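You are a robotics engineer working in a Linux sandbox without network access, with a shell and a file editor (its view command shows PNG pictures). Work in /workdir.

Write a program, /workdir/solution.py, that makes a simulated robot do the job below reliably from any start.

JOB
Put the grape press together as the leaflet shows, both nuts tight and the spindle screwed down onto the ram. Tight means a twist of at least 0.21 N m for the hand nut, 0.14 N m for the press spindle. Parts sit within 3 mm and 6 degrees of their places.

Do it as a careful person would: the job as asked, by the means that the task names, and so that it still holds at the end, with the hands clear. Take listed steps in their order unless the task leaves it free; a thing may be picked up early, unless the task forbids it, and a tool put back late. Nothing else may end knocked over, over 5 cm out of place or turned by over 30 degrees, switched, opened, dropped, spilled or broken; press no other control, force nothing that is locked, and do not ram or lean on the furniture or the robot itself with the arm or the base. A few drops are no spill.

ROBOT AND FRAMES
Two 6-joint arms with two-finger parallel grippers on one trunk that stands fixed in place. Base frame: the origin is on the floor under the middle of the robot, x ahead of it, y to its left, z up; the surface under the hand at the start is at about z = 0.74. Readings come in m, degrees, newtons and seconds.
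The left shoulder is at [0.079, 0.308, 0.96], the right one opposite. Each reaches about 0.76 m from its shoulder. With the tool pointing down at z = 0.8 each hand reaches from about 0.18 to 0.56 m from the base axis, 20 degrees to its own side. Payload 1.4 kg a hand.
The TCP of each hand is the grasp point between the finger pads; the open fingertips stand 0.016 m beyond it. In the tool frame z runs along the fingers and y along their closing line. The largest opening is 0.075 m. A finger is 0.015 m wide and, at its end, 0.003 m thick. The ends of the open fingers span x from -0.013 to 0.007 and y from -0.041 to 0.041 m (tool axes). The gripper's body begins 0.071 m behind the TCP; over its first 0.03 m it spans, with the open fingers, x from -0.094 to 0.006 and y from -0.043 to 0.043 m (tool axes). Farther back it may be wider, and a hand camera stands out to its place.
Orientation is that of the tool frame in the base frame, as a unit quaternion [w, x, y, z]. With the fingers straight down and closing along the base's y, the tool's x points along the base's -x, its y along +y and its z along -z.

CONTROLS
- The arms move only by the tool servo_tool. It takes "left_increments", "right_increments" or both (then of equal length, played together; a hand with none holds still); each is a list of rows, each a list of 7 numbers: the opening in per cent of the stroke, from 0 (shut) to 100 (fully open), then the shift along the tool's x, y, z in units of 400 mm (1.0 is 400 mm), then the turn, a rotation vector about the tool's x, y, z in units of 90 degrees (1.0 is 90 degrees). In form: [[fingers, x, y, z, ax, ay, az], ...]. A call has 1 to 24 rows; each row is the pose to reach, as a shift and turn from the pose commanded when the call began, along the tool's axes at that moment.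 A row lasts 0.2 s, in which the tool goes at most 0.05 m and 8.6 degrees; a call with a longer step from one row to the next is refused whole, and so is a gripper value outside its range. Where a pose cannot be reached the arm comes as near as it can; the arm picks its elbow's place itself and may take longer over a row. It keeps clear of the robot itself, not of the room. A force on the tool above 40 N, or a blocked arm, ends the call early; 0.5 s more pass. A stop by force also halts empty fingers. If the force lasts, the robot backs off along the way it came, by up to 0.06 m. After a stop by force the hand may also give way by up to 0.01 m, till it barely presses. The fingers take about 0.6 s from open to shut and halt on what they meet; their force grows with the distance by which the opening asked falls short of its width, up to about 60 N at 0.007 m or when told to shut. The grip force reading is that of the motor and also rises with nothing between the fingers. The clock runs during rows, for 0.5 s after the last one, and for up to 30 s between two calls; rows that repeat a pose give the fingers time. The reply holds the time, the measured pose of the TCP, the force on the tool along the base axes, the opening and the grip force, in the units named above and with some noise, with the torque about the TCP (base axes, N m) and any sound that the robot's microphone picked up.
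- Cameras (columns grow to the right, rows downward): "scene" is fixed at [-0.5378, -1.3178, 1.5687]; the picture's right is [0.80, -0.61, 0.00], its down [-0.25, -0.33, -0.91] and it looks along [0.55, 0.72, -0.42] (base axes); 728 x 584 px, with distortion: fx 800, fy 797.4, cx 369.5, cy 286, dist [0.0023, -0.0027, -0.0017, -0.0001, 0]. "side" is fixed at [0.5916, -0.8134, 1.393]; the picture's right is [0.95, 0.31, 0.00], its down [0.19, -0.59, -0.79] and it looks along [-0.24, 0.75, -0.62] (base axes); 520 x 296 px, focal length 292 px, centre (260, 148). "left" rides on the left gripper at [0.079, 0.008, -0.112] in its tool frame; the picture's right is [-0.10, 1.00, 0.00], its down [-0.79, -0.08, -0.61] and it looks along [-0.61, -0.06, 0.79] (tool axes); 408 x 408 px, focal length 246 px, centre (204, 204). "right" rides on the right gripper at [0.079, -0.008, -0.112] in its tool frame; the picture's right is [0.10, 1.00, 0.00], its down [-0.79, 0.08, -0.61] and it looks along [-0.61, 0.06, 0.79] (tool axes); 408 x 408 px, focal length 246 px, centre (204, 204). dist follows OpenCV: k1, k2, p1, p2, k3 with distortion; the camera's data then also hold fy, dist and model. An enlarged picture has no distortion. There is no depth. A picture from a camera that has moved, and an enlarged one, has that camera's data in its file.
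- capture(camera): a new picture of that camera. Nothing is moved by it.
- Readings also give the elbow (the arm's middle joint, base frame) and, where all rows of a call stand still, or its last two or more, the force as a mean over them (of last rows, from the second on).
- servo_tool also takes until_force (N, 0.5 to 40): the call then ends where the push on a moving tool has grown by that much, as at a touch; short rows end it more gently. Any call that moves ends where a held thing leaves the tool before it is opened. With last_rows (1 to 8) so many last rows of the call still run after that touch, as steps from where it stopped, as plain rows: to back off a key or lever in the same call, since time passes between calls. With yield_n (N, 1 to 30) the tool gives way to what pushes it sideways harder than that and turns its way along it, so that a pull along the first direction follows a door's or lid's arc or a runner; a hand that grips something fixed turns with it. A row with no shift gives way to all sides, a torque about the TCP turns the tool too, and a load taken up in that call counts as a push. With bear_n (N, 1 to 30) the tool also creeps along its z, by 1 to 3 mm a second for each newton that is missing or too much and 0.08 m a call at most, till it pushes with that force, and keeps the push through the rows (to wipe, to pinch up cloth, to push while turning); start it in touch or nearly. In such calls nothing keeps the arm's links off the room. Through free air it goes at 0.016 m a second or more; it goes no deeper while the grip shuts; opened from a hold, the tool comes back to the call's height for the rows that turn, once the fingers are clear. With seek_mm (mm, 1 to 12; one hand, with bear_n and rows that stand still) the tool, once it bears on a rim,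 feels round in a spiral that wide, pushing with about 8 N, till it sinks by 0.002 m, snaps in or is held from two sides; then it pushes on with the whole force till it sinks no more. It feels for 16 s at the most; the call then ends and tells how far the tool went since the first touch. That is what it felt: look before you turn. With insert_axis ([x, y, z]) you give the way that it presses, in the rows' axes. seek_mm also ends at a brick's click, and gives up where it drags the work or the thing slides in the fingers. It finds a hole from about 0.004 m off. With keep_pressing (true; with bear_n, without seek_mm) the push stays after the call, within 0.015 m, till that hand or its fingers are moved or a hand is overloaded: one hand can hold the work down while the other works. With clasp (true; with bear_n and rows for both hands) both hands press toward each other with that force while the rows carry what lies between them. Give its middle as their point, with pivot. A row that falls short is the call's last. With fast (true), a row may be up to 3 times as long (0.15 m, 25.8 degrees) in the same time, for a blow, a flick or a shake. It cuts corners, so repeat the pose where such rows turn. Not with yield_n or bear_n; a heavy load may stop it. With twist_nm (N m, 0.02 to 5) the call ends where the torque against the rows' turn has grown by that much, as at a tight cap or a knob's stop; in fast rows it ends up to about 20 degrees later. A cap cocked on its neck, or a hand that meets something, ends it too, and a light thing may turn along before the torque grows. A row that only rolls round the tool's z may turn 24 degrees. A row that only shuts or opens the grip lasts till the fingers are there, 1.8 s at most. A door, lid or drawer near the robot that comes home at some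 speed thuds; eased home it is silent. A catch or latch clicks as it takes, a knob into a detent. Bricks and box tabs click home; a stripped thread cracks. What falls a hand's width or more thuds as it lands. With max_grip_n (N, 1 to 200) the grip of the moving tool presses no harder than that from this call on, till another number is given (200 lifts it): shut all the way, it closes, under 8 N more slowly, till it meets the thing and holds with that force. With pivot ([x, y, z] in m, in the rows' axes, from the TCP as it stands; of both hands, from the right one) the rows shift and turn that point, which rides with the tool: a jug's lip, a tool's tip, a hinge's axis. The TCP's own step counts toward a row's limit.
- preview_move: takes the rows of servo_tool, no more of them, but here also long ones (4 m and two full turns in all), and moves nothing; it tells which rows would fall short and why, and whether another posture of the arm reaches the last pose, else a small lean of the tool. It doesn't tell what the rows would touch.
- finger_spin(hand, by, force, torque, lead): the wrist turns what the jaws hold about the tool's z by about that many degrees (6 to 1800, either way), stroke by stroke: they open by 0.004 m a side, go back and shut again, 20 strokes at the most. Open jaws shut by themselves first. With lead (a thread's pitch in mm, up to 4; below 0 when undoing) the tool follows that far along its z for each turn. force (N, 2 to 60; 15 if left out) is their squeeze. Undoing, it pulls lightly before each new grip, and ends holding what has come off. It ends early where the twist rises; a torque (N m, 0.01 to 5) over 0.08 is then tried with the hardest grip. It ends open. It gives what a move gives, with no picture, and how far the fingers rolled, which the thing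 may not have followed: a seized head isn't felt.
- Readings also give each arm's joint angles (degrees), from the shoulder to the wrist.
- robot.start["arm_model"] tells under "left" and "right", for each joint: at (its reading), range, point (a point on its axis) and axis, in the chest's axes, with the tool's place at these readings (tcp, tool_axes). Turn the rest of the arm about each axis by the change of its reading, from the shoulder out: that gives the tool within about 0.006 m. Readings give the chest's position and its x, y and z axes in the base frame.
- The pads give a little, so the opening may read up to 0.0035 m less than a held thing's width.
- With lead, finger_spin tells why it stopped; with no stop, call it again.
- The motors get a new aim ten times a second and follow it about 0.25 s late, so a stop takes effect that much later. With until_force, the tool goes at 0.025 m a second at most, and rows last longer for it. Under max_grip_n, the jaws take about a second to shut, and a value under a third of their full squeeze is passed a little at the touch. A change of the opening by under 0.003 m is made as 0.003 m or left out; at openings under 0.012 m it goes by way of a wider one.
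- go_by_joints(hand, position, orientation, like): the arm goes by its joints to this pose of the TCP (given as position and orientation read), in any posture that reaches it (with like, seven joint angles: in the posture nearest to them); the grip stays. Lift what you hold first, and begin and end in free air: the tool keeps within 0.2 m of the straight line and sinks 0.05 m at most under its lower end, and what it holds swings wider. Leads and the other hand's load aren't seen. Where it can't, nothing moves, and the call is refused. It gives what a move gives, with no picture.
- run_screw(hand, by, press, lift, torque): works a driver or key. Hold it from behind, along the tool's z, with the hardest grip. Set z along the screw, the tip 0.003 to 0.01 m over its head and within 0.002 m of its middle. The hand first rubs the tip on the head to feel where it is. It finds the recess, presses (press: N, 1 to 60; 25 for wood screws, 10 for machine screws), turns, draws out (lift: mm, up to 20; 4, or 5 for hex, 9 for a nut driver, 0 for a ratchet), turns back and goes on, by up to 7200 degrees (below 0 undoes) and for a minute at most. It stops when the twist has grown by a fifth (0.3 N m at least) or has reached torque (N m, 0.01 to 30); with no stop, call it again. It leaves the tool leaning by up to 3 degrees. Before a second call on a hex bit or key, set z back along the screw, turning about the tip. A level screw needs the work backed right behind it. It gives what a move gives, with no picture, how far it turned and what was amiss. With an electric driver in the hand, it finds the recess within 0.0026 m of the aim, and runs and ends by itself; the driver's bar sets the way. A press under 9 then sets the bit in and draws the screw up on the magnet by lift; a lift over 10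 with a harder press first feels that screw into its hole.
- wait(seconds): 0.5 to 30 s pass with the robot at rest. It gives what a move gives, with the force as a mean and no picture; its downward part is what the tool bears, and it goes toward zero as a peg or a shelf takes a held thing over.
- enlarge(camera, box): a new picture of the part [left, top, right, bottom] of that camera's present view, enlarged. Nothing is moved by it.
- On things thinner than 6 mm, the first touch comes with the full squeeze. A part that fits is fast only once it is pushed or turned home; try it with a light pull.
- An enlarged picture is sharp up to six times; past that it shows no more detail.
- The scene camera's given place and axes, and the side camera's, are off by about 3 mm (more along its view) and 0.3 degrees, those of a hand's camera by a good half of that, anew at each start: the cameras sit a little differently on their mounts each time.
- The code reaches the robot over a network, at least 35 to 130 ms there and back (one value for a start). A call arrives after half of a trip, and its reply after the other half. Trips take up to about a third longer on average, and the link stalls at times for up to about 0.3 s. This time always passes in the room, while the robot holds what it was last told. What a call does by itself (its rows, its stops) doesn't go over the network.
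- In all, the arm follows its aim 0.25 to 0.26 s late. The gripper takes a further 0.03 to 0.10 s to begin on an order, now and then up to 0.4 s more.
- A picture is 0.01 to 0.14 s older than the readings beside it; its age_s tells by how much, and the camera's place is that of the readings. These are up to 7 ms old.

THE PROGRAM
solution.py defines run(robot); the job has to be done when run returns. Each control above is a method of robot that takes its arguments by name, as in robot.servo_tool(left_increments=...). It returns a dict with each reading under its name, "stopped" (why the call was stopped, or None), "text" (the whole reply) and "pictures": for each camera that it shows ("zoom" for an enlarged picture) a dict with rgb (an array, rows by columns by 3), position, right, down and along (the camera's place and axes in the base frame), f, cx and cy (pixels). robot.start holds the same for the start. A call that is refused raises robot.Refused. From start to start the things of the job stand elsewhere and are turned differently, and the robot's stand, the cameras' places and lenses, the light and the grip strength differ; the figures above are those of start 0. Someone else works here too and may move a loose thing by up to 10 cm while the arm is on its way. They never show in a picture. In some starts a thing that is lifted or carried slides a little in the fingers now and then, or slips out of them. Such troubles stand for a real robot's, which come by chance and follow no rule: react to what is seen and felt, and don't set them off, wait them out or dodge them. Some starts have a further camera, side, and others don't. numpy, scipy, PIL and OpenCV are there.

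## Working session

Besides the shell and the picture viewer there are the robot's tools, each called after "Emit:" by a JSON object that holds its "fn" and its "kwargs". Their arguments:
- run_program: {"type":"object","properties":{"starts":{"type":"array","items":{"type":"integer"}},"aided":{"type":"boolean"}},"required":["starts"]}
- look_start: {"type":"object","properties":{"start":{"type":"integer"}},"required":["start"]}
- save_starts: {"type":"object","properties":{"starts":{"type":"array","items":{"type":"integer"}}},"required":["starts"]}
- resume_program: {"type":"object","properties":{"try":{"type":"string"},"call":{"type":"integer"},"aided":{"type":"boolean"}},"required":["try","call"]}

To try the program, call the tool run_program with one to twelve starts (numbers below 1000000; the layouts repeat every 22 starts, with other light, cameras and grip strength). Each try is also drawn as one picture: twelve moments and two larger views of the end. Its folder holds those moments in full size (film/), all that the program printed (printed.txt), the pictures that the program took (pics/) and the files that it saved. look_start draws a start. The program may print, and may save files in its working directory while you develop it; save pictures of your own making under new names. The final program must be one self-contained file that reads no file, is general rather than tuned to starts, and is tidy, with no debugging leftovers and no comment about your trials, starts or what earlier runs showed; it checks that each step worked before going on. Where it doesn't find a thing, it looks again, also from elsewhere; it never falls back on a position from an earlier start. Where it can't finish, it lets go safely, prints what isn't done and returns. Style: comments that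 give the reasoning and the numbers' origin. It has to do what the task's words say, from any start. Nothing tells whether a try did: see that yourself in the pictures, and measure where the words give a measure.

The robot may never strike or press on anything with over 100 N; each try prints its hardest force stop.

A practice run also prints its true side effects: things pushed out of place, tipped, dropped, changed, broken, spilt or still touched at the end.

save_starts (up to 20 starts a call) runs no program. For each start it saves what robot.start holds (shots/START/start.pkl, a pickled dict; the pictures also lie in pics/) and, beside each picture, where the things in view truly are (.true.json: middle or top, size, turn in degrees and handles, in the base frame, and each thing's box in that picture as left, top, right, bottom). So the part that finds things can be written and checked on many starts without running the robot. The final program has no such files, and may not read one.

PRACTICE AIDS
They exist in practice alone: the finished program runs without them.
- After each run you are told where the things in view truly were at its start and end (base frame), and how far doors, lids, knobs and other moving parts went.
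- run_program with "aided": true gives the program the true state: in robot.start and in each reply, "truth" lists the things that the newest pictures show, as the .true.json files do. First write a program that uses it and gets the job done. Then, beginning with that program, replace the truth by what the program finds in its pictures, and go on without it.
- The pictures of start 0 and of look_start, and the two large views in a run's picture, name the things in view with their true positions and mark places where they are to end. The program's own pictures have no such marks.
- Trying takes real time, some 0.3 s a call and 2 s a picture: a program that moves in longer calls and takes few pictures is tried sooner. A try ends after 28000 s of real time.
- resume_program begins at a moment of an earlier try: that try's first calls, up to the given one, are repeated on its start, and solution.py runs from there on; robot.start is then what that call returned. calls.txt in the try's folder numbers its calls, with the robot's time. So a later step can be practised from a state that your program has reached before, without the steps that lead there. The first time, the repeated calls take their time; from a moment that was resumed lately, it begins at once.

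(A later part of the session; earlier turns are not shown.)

View /workdir/start0/pics/000_scene.png

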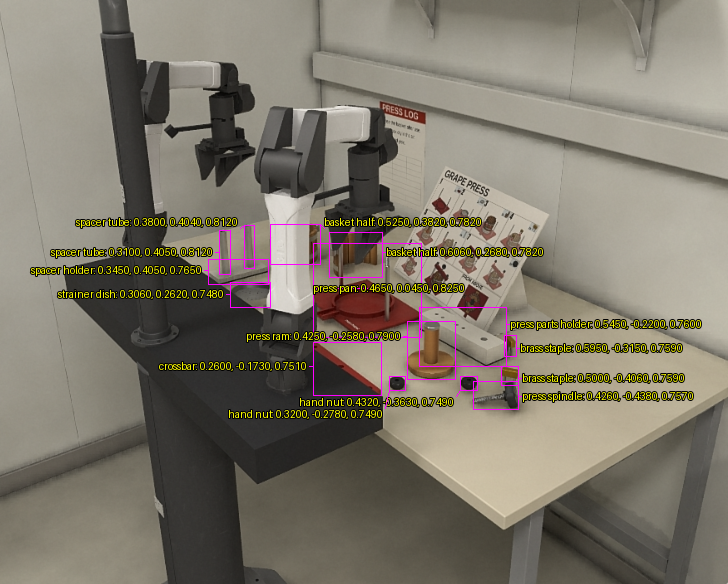

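View /workdir/start0/pics/000_right.png

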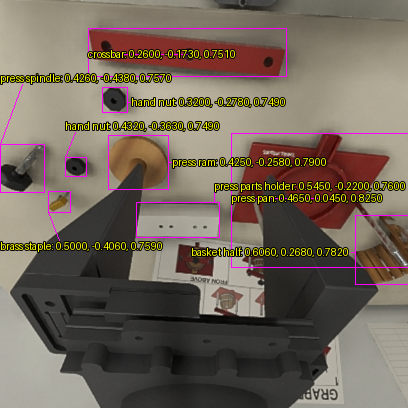

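```bash
cd /workdir && cat /tmp/a.py; python3 /tmp/a.py 0 1 2 3 4 5 6 7 8 9 10 11 12 13 14 15 16 17 18 19 2>&1 | cut -c1-520; cat exp/t1.py
```

```text
import json,glob,pickle,sys
ab={'basket half':'B','brass staple':'St','crossbar':'X','hand nut':'N','press pan':'PAN','press parts holder':'H','press ram':'R','press spindle':'Sp','spacer holder':'SH','spacer tube':'T','strainer dish':'D'}
for s in map(int,sys.argv[1:]):
    T={}
    fs=sorted(glob.glob(f'shots/{s}/pics/*.true.json'))
    for f in fs:
        for t in json.load(open(f))['things']:
            T[(t['name'],tuple(t['centre']))]=t
    st=pickle.load(open(f'shots/{s}/start.pkl','rb'))
    print('==',s,'side' if len(fs)==4 else 'NOSIDE', st['pictures']['scene']['position'],st['pictures']['scene']['f'], ' '.join(f"{ab.get(t['name'],t['name'])}({t['centre'][0]:.2f},{t['centre'][1]:.2f},{t['yaw']:.0f}"+(f",t{t['tilt']}" if t['tilt'] else '')+(f",z{t['centre'][2]}" if t['name'] in('press spindle',) else '')+")" for k,t in sorted(T.items())))
== 0 side [-0.5378 -1.3178  1.5687] 800.0 B(0.53,0.38,-82) B(0.61,0.27,91) St(0.50,-0.41,-59) St(0.59,-0.32,69) X(0.26,-0.17,88) N(0.32,-0.28,-118) N(0.43,-0.36,-130) PAN(0.47,0.04,-95) H(0.55,-0.22,-90) R(0.42,-0.26,-30) Sp(0.43,-0.44,75,t73,z0.757) SH(0.34,0.41,-91) T(0.31,0.41,-91) T(0.38,0.40,-91) D(0.31,0.26,113)
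== 1 side [ 0.7514 -1.146   1.2483] 800.0 B(0.48,0.41,89) B(0.53,0.53,-124) St(0.23,-0.05,-56) St(0.42,-0.12,179) X(0.42,-0.29,107) N(0.62,-0.07,60) N(0.66,0.08,-88) PAN(0.41,0.19,-80) H(0.55,-0.07,-90) R(0.36,-0.04,86) Sp(0.56,-0.23,77,t73,z0.757) SH(0.32,0.60,-112) T(0.29,0.61,-112) T(0.35,0.59,-112) D(0.30,0.42,-88)
== 2 side [ 0.697  -0.7469  1.0906] 738.3 B(0.61,0.45,-78) B(0.66,0.58,94) St(0.60,-0.23,170,t90) St(0.70,-0.06,-62) X(0.33,0.00,-100) N(0.37,-0.21,53) N(0.67,-0.04,150) PAN(0.55,0.17,174) H(0.58,-0.09,-82) R(0.44,-0.02,-171) Sp(0.45,-0.24,-140,t73,z0.757) SH(0.40,0.57,-111) T(0.37,0.58,-111) T(0.44,0.56,-111) D(0.40,0.40,86)
== 3 side [ 0.6275 -1.6317  1.18  ] 800.0 B(0.63,0.35,114) B(0.64,0.53,-143) St(0.58,-0.33,93) St(0.63,0.23,-98) X(0.33,0.10,74) N(0.31,-0.10,-55) N(0.36,-0.17,170) PAN(0.50,0.13,-90) R(0.49,-0.07,-92) Sp(0.55,-0.20,35,t180,z0.781) SH(0.38,0.48,-113) T(0.34,0.50,-113) T(0.41,0.47,-113) D(0.39,0.33,-80)
== 4 side [ 0.6927 -0.947   1.1923] 686.8 B(0.54,0.24,87) B(0.59,0.38,93) St(0.52,-0.02,-127) St(0.53,0.16,179) X(0.41,-0.43,101) N(0.28,-0.30,-114) N(0.63,-0.29,136) PAN(0.36,0.02,-108) H(0.55,-0.22,-90) R(0.41,-0.22,-75) Sp(0.64,0.04,91,t73,z0.757) SH(0.34,0.45,-78) T(0.31,0.45,-78) T(0.38,0.46,-78) D(0.32,0.30,-84)
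== 5 side [ 0.0286 -1.1469  1.2836] 800.0 B(0.62,0.57,-96) B(0.74,0.27,-1) St(0.40,-0.30,42) St(0.57,-0.30,-80) X(0.37,-0.05,89) N(0.53,-0.20,28) N(0.67,-0.30,-72) PAN(0.57,0.15,-91) H(0.65,-0.12,-90) R(0.49,-0.09,-48) Sp(0.52,-0.40,33,t73,z0.757) SH(0.41,0.56,-89) T(0.37,0.56,-89) T(0.44,0.56,-89) D(0.50,0.40,-25)
== 6 side [ 0.7694 -0.7703  1.2241] 642.6 B(0.55,0.46,85) B(0.57,0.62,127) St(0.37,-0.26,-19) St(0.50,-0.24,-116) X(0.27,-0.09,-86) N(0.43,-0.15,-55) N(0.49,0.02,30) PAN(0.48,0.23,-86) R(0.38,-0.02,81) Sp(0.57,-0.21,-126,z0.781) SH(0.32,0.57,-88) T(0.29,0.56,-88) T(0.36,0.57,-88) D(0.31,0.45,169)
== 7 side [ 0.1686 -0.9104  1.2375] 655.1 B(0.27,0.53,-91) B(0.46,0.28,-112) St(0.41,-0.34,150) St(0.54,-0.02,38) X(0.25,-0.25,-71) N(0.35,-0.39,44) N(0.40,-0.46,103) PAN(0.34,0.06,9) H(0.49,-0.22,-90) R(0.39,-0.18,106) Sp(0.56,-0.28,-130,t73,z0.757) SH(0.29,0.41,-97) T(0.26,0.42,-97) T(0.32,0.41,-97) D(0.27,0.29,-171)
== 8 side [ 0.6441 -0.7737  1.2188] 629.3 B(0.34,0.65,84) B(0.50,0.39,-99) St(0.46,0.01,-66) St(0.46,-0.32,85) X(0.26,-0.18,-92) N(0.20,-0.07,-13) N(0.46,-0.36,92) PAN(0.46,0.18,-90) H(0.49,-0.12,-90) R(0.27,0.11,124) Sp(0.38,-0.06,33,t73,z0.757) SH(0.35,0.51,-77) T(0.31,0.50,-77) T(0.38,0.52,-77) D(0.26,0.34,-80)
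== 9 side [-0.2566  0.8518  1.2378] 652.4 B(0.49,0.41,91) B(0.50,0.60,-12) St(0.46,0.04,18) St(0.60,-0.14,-27) X(0.31,0.15,-90) N(0.29,-0.28,141) N(0.53,0.09,-2) PAN(0.49,0.25,0) H(0.55,-0.07,-90) R(0.41,-0.10,50) Sp(0.62,0.09,129,t73,z0.757) SH(0.34,0.57,-88) T(0.31,0.56,-88) T(0.38,0.57,-88) D(0.28,0.41,74)
== 10 side [ 0.0218 -1.1306  1.4406] 800.0 B(0.49,0.30,98) B(0.62,0.46,93) St(0.38,-0.28,-160) St(0.59,-0.26,14) X(0.22,-0.18,91) N(0.21,-0.35,160) N(0.38,-0.36,-125) PAN(0.39,0.10,165) H(0.49,-0.17,-90) R(0.33,-0.20,11) Sp(0.43,-0.24,-86,t73,z0.757) SH(0.31,0.47,-76) T(0.28,0.46,-76) T(0.35,0.48,-76) D(0.28,0.34,-86)
== 11 side [ 0.4648 -0.8857  1.174 ] 697.3 B(0.46,0.55,-156) B(0.51,0.31,81) St(0.51,-0.35,6) St(0.55,-0.13,-43) X(0.25,-0.23,-66) N(0.35,-0.23,-10) N(0.41,-0.23,93) PAN(0.39,0.11,-79) H(0.49,-0.17,-90) R(0.40,-0.13,-10) Sp(0.33,-0.41,38,t73,z0.757) SH(0.31,0.49,-86) T(0.28,0.49,-86) T(0.35,0.50,-86) D(0.28,0.34,153)
== 12 side [ 0.4475 -1.1895  1.1566] 800.0 B(0.43,0.33,73) B(0.47,0.50,-17) St(0.28,-0.20,179) St(0.31,-0.23,18) X(0.20,-0.19,98) N(0.21,0.12,71) N(0.37,-0.17,158) press leaflet(0.67,0.20,-86) PAN(0.41,0.13,8) H(0.45,-0.12,-90) R(0.37,-0.34,178) Sp(0.55,-0.11,112,t73,z0.757) SH(0.24,0.56,-70) T(0.21,0.55,-70) T(0.27,0.57,-70) D(0.23,0.38,-171)
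== 13 side [-0.0116 -0.9351  1.1085] 606.9 B(0.53,0.27,81) B(0.56,0.40,-110) St(0.25,-0.09,149) St(0.60,-0.14,-42) X(0.28,-0.34,-96) N(0.33,-0.15,-137) N(0.36,-0.47,-141) PAN(0.44,0.02,-172) H(0.55,-0.27,-90) R(0.38,-0.29,1) Sp(0.71,-0.39,-32,t73,z0.757) SH(0.32,0.39,-115) T(0.28,0.40,-115) T(0.35,0.37,-115) D(0.32,0.23,69)
== 14 side [ 0.3301 -1.0746  1.1115] 656.7 B(0.64,0.15,-177) B(0.66,0.36,-102) St(0.29,-0.24,161) St(0.46,-0.47,-134) X(0.36,-0.38,-92) N(0.65,-0.53,92) N(0.68,-0.34,-8) PAN(0.43,-0.10,-1) H(0.59,-0.32,-90) R(0.45,-0.30,-175) Sp(0.67,-0.06,-16,t73,z0.757) SH(0.40,0.29,-114) T(0.37,0.31,-114) T(0.43,0.28,-114) D(0.37,0.15,110)
== 15 side [ 0.855  -0.5392  1.1138] 619.5 B(0.17,0.81,0) B(0.26,0.64,-77) St(0.49,0.11,-39) St(0.56,0.11,-87) X(0.36,0.11,-69) N(0.55,0.42,-125) N(0.57,0.05,-38) press leaflet(0.53,0.68,-41) PAN(0.26,0.35,-140) H(0.54,0.30,-45) R(0.45,0.22,138) Sp(0.40,0.53,96,t73,z0.757) T(-0.08,0.57,-21) T(-0.05,0.63,-21) D(0.09,0.50,132)
== 16 side [ 0.0999 -0.8892  1.0735] 643.0 B(0.46,0.45,-146) B(0.47,0.24,81) St(0.23,-0.33,14) St(0.34,-0.44,25) X(0.22,-0.12,100) N(0.40,-0.35,-108) N(0.61,-0.13,146) PAN(0.47,0.05,-11) H(0.49,-0.22,-90) R(0.37,-0.16,100) Sp(0.32,-0.34,42,t73,z0.757) SH(0.27,0.43,-101) T(0.24,0.44,-101) T(0.30,0.42,-101) D(0.27,0.29,-103)
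== 17 side [ 0.6934 -0.8085  1.247 ] 660.6 B(0.46,0.46,90) B(0.48,0.37,98) St(0.20,-0.11,93) St(0.59,-0.03,44) X(0.37,-0.33,85) N(0.45,-0.31,160) N(0.71,-0.15,69) PAN(0.37,0.15,-86) H(0.49,-0.12,-90) R(0.35,-0.11,-86) Sp(0.25,-0.09,46,t73,z0.757) SH(0.40,0.56,-106) T(0.36,0.57,-106) T(0.43,0.55,-106) D(0.28,0.42,107)
== 18 side [ 0.0581 -0.9433  1.1864] 678.4 B(0.46,0.36,97) B(0.48,0.26,91) St(0.22,-0.17,144) St(0.59,-0.32,147) X(0.24,-0.38,-94) N(0.34,-0.36,63) N(0.36,-0.27,60) PAN(0.41,0.06,-160) H(0.49,-0.22,-90) R(0.36,-0.17,163) Sp(0.42,-0.48,31,t73,z0.757) SH(0.42,0.49,-96) T(0.38,0.49,-96) T(0.45,0.48,-96) D(0.28,0.30,-177)
== 19 side [-8.0000e-04 -1.3127e+00  1.3326e+00] 800.0 B(0.51,0.19,88) B(0.66,0.34,171) St(0.31,-0.12,139) St(0.56,-0.42,0) X(0.34,-0.46,-77) N(0.46,-0.39,-150) N(0.55,-0.46,-58) PAN(0.48,-0.02,-92) H(0.55,-0.29,-89) R(0.32,-0.23,-146) Sp(0.50,-0.30,-2,t73,z0.756) SH(0.37,0.41,-105) T(0.33,0.42,-105) T(0.40,0.40,-105) D(0.32,0.23,-119)
def run(robot):
    robot=Spy(robot)
    a=Arm(robot,'right'); l=Arm(robot,'left')
    def truth(name,near,cam='right'):
        r=robot.capture(camera=cam); t=r['truth']; t=t['things'] if isinstance(t,dict) else t
        c=[x for x in t if x['name']==name]
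        return min(c,key=lambda x:norm(np.array(x['centre'])-near))
    def go(T,n=1,**k):
        free=k.pop('free',True); p=line(a,T,n); s=a.follow(p,**k); e=gap(a.read,T); n=len(robot.log)
        if free: a.settle(p[-1])
        f=gap(a.read,T); say('go',s,e[:3]/MM,len(robot.log)-n,f[:3]/MM,f[3:]/DEG)
    l.follow([l.joints(T_([.2,.5,1.05],50))])
    tilt=15
    go(T_([.32,-.278,.86],0,tilt))
    n=truth('hand nut',[.32,-.278,.749])
    # offset of the true tool from the read one, by where the nut is in the picture
    r=robot.capture(camera='right')['pictures']['right']; g=r['rgb'].astype(float).mean(2)
    d=np.array(n['centre'])+[0,0,.004]-r['position']; uv=np.array([r['cx']+r['f']*(d@r['right'])/(d@r['along']),r['cy']+r['f']*(d@r['down'])/(d@r['along'])])
    k,lab,st,ce=cv2.connectedComponentsWithStats((g<60).astype('u1')); i=min((i for i in range(1,k) if 200<st[i,4]<3000),key=lambda i:norm(ce[i]-uv))
    ray=r['along']+r['right']*(ce[i][0]+.5-r['cx'])/r['f']+r['down']*(ce[i][1]+.5-r['cy'])/r['f']; p=r['position']+ray*(.753-r['position'][2])/ray[2]; say('nut read at',p*1000)
    a.fingers(.06)
    go(T_([p[0],p[1],.79],0,tilt)); go(T_([p[0]+.002,p[1],.75],0,tilt),8,free=False,pace=.2)
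    z=a.read[2,3]; say('touch',z); go(T_([p[0]+.002,p[1],z+.003],0,tilt))
    a.fingers(0); say('open',a.opening)
    go(T_([p[0],p[1],.96],0,tilt),3)
    pan=truth('press pan',[.465,.045,.8],'side'); P=placed(*pan['centre'][:2],.74,pan['yaw']*DEG); rod=apply(P,[.1,.014,.17]); say('rod',rod*1000)
    T=T_(rod+[0,0,.04],60,tilt); go(T)
    for h in(.016,.012):
        n=truth('hand nut',rod,'side'); say(n['centre'],n['tilt'],n['yaw']); T=shift(*(rod+[0,0,h]-n['centre']))@a.read; go(T)
    robot.enlarge(camera='right',box=[130,120,270,260])
    T=shift(0,0,-.021)@T; go(T,7,free=False,pace=.1)
    n=truth('hand nut',rod,'side'); say('pressed',n['centre'],n['tilt'],n['yaw'])
    c=np.array(n['centre'])-0; T0=a.read.copy(); c=T0[:3,3]+[0,0,0]
    for k in range(10):
        z=a.read[2,3]
        path=[a.joints(shift(0,0,z-T0[2,3]-.002-.0005*i/12)@turn(-Z*i*8*DEG,c)@T0) for i in range(1,13)]
        s=a.follow(path,free=False); n=truth('hand nut',rod,'side')
        say('turned',s,n['centre'],n['tilt'],n['yaw'],gap(a.read,a.tool(path[-1]))*[1e3,1e3,1e3,57,57,57],a.torque,a.opening,)
        a.relax(); a.fingers(.045); z=a.read[2,3]
        path=[a.joints(shift(0,0,z-T0[2,3])@turn(-Z*i*8*DEG,c)@T0) for i in range(11,-1,-1)]
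        a.follow(path); n=truth('hand nut',rod,'side'); say('  back',n['centre'],n['tilt'],n['yaw'],gap(a.read,a.tool(path[-1]))*[1e3,1e3,1e3,57,57,57]); a.fingers(0)
    robot.enlarge(camera='right',box=[130,120,270,260])
    say(a.sag/DEG,a.play/DEG)
    pickle.dump(robot.log,open('log.pkl','wb'))
```

```bash
cd /workdir && ls mine pics runs; ls runs/*0/ | head -60; cat runs/016_start0/printed.txt | head; cat shots/0/pics/*side.true.json | head -c 1500
```

```text
mine:
m.png
m_scene.png

pics:

runs:
002_start0
004_start0
005_start0
006_start2
006_start25
006_start9
007_start26
007_start4
008_start2
009_start6
010_start6
011_start22
012_start0
013_start0
014_start0
015_start0
016_start0
016_start15
016_start2
016_start3
016_start6
016_start9
runs/002_start0/:
calls.txt
film
film.png
pics
printed.txt
solution.py

runs/004_start0/:
calls.txt
film
film.png
pics
printed.txt
solution.py

runs/005_start0/:
calls.txt
film
film.png
log.pkl
pics
printed.txt
solution.py

runs/012_start0/:
calls.txt
film
film.png
log.pkl
pics
printed.txt
solution.py

runs/013_start0/:
calls.txt
film
film.png
log.pkl
pics
printed.txt
solution.py

runs/014_start0/:
calls.txt
film
film.png
log.pkl
pics
printed.txt
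solution.py

runs/015_start0/:
calls.txt
film
film.png
pics
printed.txt
say.txt
solution.py
{"time_s": 0.0, "things": [{"name": "press pan", "centre": [0.465, 0.045, 0.825], "size": [0.244, 0.208, 0.17], "yaw": -95.0, "tilt": 0, "foot_top_z": [0.74, 0.91], "box": [270, 92, 335, 170]}, {"name": "strainer dish", "centre": [0.306, 0.262, 0.748], "size": [0.11, 0.11, 0.017], "yaw": 113.0, "tilt": 0, "foot_top_z": [0.74, 0.757], "box": [262, 100, 288, 116]}, {"name": "basket half", "centre": [0.606, 0.268, 0.782], "size": [0.063, 0.17, 0.085], "yaw": 91.0, "tilt": 0, "foot_top_z": [0.74, 0.825], "box": [326, 98, 371, 127]}, {"name": "basket half", "centre": [0.525, 0.382, 0.782], "size": [0.063, 0.17, 0.085], "yaw": -82.0, "tilt": 0, "foot_top_z": [0.74, 0.825], "box": [312, 83, 351, 107]}, {"name": "brass staple", "centre": [0.595, -0.315, 0.759], "size": [0.032, 0.012, 0.038], "yaw": 69.0, "tilt": 0, "foot_top_z": [0.74, 0.778], "box": [317, 219, 327, 236]}, {"name": "spacer tube", "centre": [0.31, 0.405, 0.812], "size": [0.019, 0.019, 0.113], "yaw": -91.0, "tilt": 0, "foot_top_z": [0.756, 0.869], "box": [282, 68, 287, 93]}, {"name": "brass staple", "centre": [0.5, -0.406, 0.759], "size": [0.032, 0.012, 0.038], "yaw": -59.0, "tilt": 0, "foot_top_z": [0.74, 0.778], "box": [274, 238, 282, 256]}, {"name": "spacer tube", "centre": [0.38, 0.404, 0.812], "size": [0.019, 0.019, 0.113], "yaw": -91.0, "tilt": 0, "foot_top_z": [0.756, 0.869], "box": [297, 70, 303, 95]}, {"name": "press ram", "centre": [0.425, -0.258, 0.79], "size": [0.098, 0.098, 0.1], "yaw": -30.0, "tilt": 0, "
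```

```bash
cd /workdir && for d in runs/00*_start* runs/01[0-4]*; do echo $d $(ls $d/pics/*.png 2>/dev/null | wc -l); done; ls runs/004_start0/pics | grep png | head -50; cat runs/015_start0/say.txt | head -40
```

```text
runs/002_start0 13
runs/004_start0 11
runs/005_start0 19
runs/006_start2 22
runs/006_start25 21
runs/006_start9 22
runs/007_start26 58
runs/007_start4 58
runs/008_start2 9
runs/009_start6 6
runs/010_start6 4
runs/011_start22 10
runs/012_start0 29
runs/013_start0 4
runs/014_start0 4
000_left.png
000_right.png
000_scene.png
000_side.png
002_left.png
004_left.png
005_zoom.png
006_zoom.png
008_left.png
009_zoom.png
012_left.png
go None [-2.7 -0.4 -0.9] 1 [ 0.2  0.2 -0.2] [ 0.01  0.17 -0.11]
nut read at [ 310.93 -281.69  753.  ]
go None [2.23 2.11 1.5 ] 3 [-0.17  0.11 -0.2 ] [ 0.24  0.06 -0.08]
go None [ 3.63  0.41 -4.6 ] 0 [ 3.63  0.41 -4.6 ] [ 0.11 -0.64  0.01]
touch 0.7546
go None [0.83 0.01 0.2 ] 6 [ 0.53 -0.69  0.4 ] [ 0.04 -0.07 -0.34]
open 0.0308
go None [0.83 1.21 0.8 ] 1 [0.33 0.31 0.1 ] [0.08 0.06 0.24]
rod [470.23 -55.84 910.  ]
go None [ 1.63  1.36 -0.3 ] 2 [ 0.03 -0.04  0.4 ] [ 0.17 -0.06  0.26]
[0.471, -0.046, 0.939] 2 -59.0
go None [ 0.13 -1.34  2.8 ] 6 [-1.27 -2.24 -2.7 ] [-0.14  0.46 -0.01]
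[0.471, -0.054, 0.929] 2 -59.0
go None [0.43 1.36 2.4 ] 6 [ 0.13 -0.14 -0.3 ] [ 0.06 -0.11  0.05]
go None [-0.57  0.96 -2.7 ] 0 [-0.57  0.96 -2.7 ] [ 0.06  0.16 -0.08]
pressed [0.471, -0.056, 0.904] 0 -58.0
turned None [0.471, -0.056, 0.904] 0 -150.0 [ 3.4  -6.1  -2.2   0.34  0.34 -2.17] [-0.89  0.45  0.07] 0.0309
  back [0.471, -0.056, 0.904] 0 -149.0 [-1.7   0.6  -0.8   0.13  0.48 -0.09]
turned None [0.471, -0.056, 0.904] 0 117.0 [ 2.5  -5.7  -2.6   0.72  0.49 -1.85] [-0.8   0.23  0.08] 0.0309
  back [0.471, -0.056, 0.904] 0 118.0 [-1.1  -0.1  -2.    0.03  0.15  0.12]
turned None [0.471, -0.056, 0.903] 0 24.0 [ 2.5  -5.1  -3.2   0.2   0.78 -1.82] [-0.68  0.32  0.05] 0.0309
  back [0.471, -0.056, 0.903] 0 24.0 [-0.9   0.4   0.1  -0.17  0.29  0.02]
turned None [0.471, -0.056, 0.903] 0 -70.0 [ 3.   -5.9  -2.7  -0.02  0.48 -1.85] [-0.58  0.36  0.04] 0.0309
  back [0.471, -0.056, 0.903] 0 -70.0 [-0.   -0.8  -0.2  -0.11  0.22 -0.14]
turned None [0.471, -0.056, 0.903] 0 -167.0 [ 2.6  -5.   -2.1  -0.01  0.61 -1.61] [-0.48  0.44  0.05] 0.0306
  back [0.471, -0.056, 0.903] 0 -167.0 [-1.3  -0.1  -0.9  -0.17  0.29  0.02]
turned None [0.471, -0.056, 0.902] 0 98.0 [ 2.7  -5.4  -3.1   0.16  0.3  -1.82] [-0.59  0.37  0.09] 0.0302
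  back [0.471, -0.056, 0.902] 0 98.0 [-1.3  -0.   -0.1  -0.13  0.45  0.04]
turned None [0.471, -0.056, 0.902] 0 6.0 [ 2.2  -5.3  -2.9   0.48  0.22 -1.63] [-0.58  0.31  0.08] 0.03
  back [0.471, -0.056, 0.902] 0 5.0 [-1.4  -0.5  -1.8  -0.32  0.37 -0.2 ]
turned None [0.471, -0.056, 0.902] 0 -82.0 [ 3.3  -5.7  -3.3  -0.08  0.53 -1.25] [-0.08 -0.01  0.07] 0.0296
  back [0.471, -0.056, 0.902] 0 -81.0 [-0.2   0.5  -1.5   0.03  0.15  0.12]
turned None [0.471, -0.056, 0.902] 0 -82.0 [-0.4  -1.2  -1.6  -0.12  0.11 -0.16] [0.02 0.03 0.  ] 0.0
  back [0.471, -0.056, 0.902] 0 -82.0 [-1.4  -0.2  -1.7   0.03  0.15  0.12]
turned None [0.471, -0.056, 0.902] 0 -82.0 [-0.4  -0.7  -1.8  -0.18  0.25 -0.29] [0.02 0.02 0.02] 0.0
  back [0.471, -0.056, 0.902] 0 -82.0 [-1.4   0.2  -1.    0.02  0.13  0.27]
```

```bash
cd /workdir && cat mont.py; python3 mont.py runs/004_start0/pics/*zoom.png runs/002_start0/pics/*zoom.png 2>&1 | tail -3; ls runs/004_start0/pics/*zoom.png runs/002_start0/pics/*zoom.png
```

```text
#!/usr/bin/env python3
import sys,cv2,numpy as np,os
out,cols,size=sys.argv[1],int(sys.argv[2]),int(sys.argv[3])
ims=[]
for f in sys.argv[4:]:
    i=cv2.imread(f); s=size/max(i.shape[:2]); i=cv2.resize(i,None,fx=s,fy=s,interpolation=cv2.INTER_CUBIC if s>1 else cv2.INTER_AREA)
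    cv2.putText(i,os.path.basename(f)[:-4],(3,13),0,.45,(0,255,255),1); ims.append(i)
H=max(i.shape[0] for i in ims)
ims=[cv2.copyMakeBorder(i,0,H-i.shape[0],0,size-i.shape[1],0) for i in ims]
while len(ims)%cols: ims.append(ims[0]*0)
cv2.imwrite(out,np.vstack([np.hstack(ims[i:i+cols]) for i in range(0,len(ims),cols)]))
    out,cols,size=sys.argv[1],int(sys.argv[2]),int(sys.argv[3])
                              ~~~^^^^^^^^^^^^^
ValueError: invalid literal for int() with base 10: 'runs/004_start0/pics/006_zoom.png'
runs/002_start0/pics/001_zoom.png
runs/002_start0/pics/002_zoom.png
runs/002_start0/pics/003_zoom.png
runs/002_start0/pics/004_zoom.png
runs/002_start0/pics/005_zoom.png
runs/002_start0/pics/006_zoom.png
runs/002_start0/pics/007_zoom.png
runs/002_start0/pics/008_zoom.png
runs/002_start0/pics/009_zoom.png
runs/004_start0/pics/005_zoom.png
runs/004_start0/pics/006_zoom.png
runs/004_start0/pics/009_zoom.png
```

View /workdir/mine/m.png

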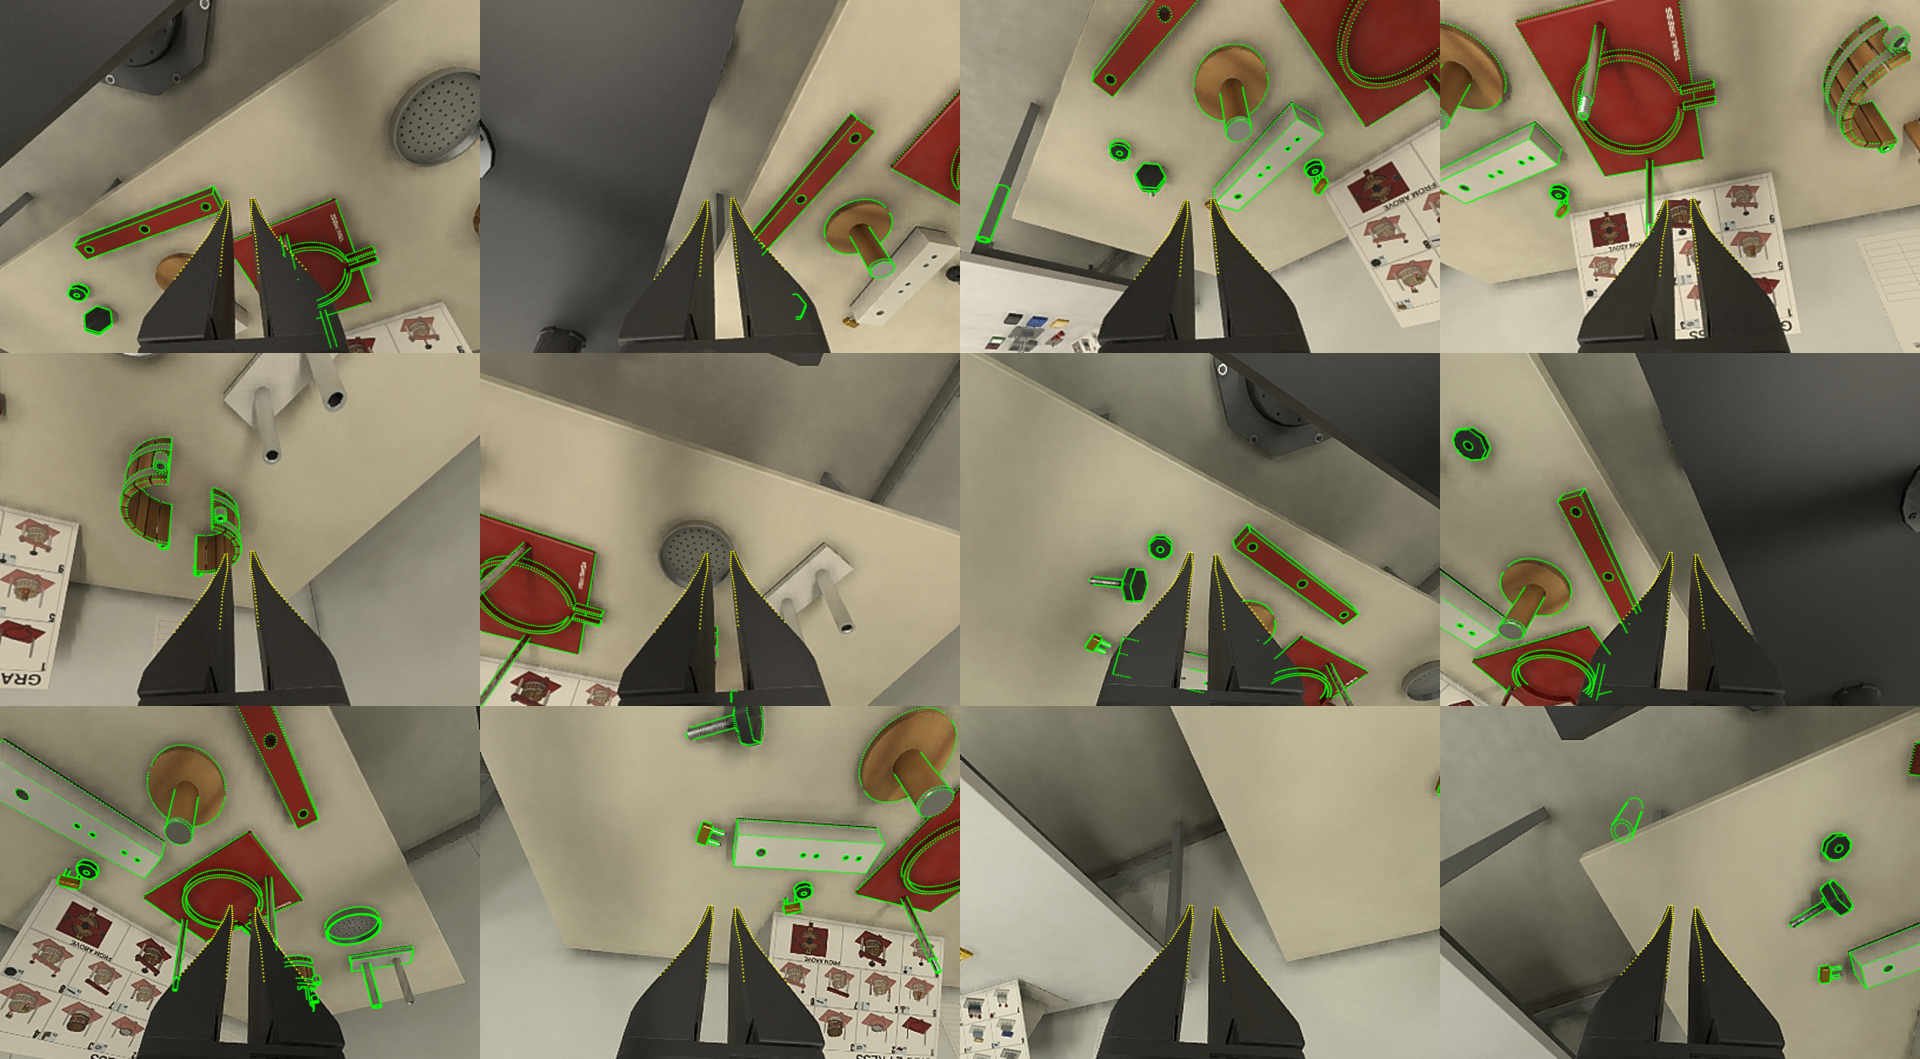

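```bash
cd /workdir && python3 mont.py mine/m.png 3 560 runs/004_start0/pics/00[569]_zoom.png runs/002_start0/pics/00[1-3]_zoom.png
```

```text
(no output)
```

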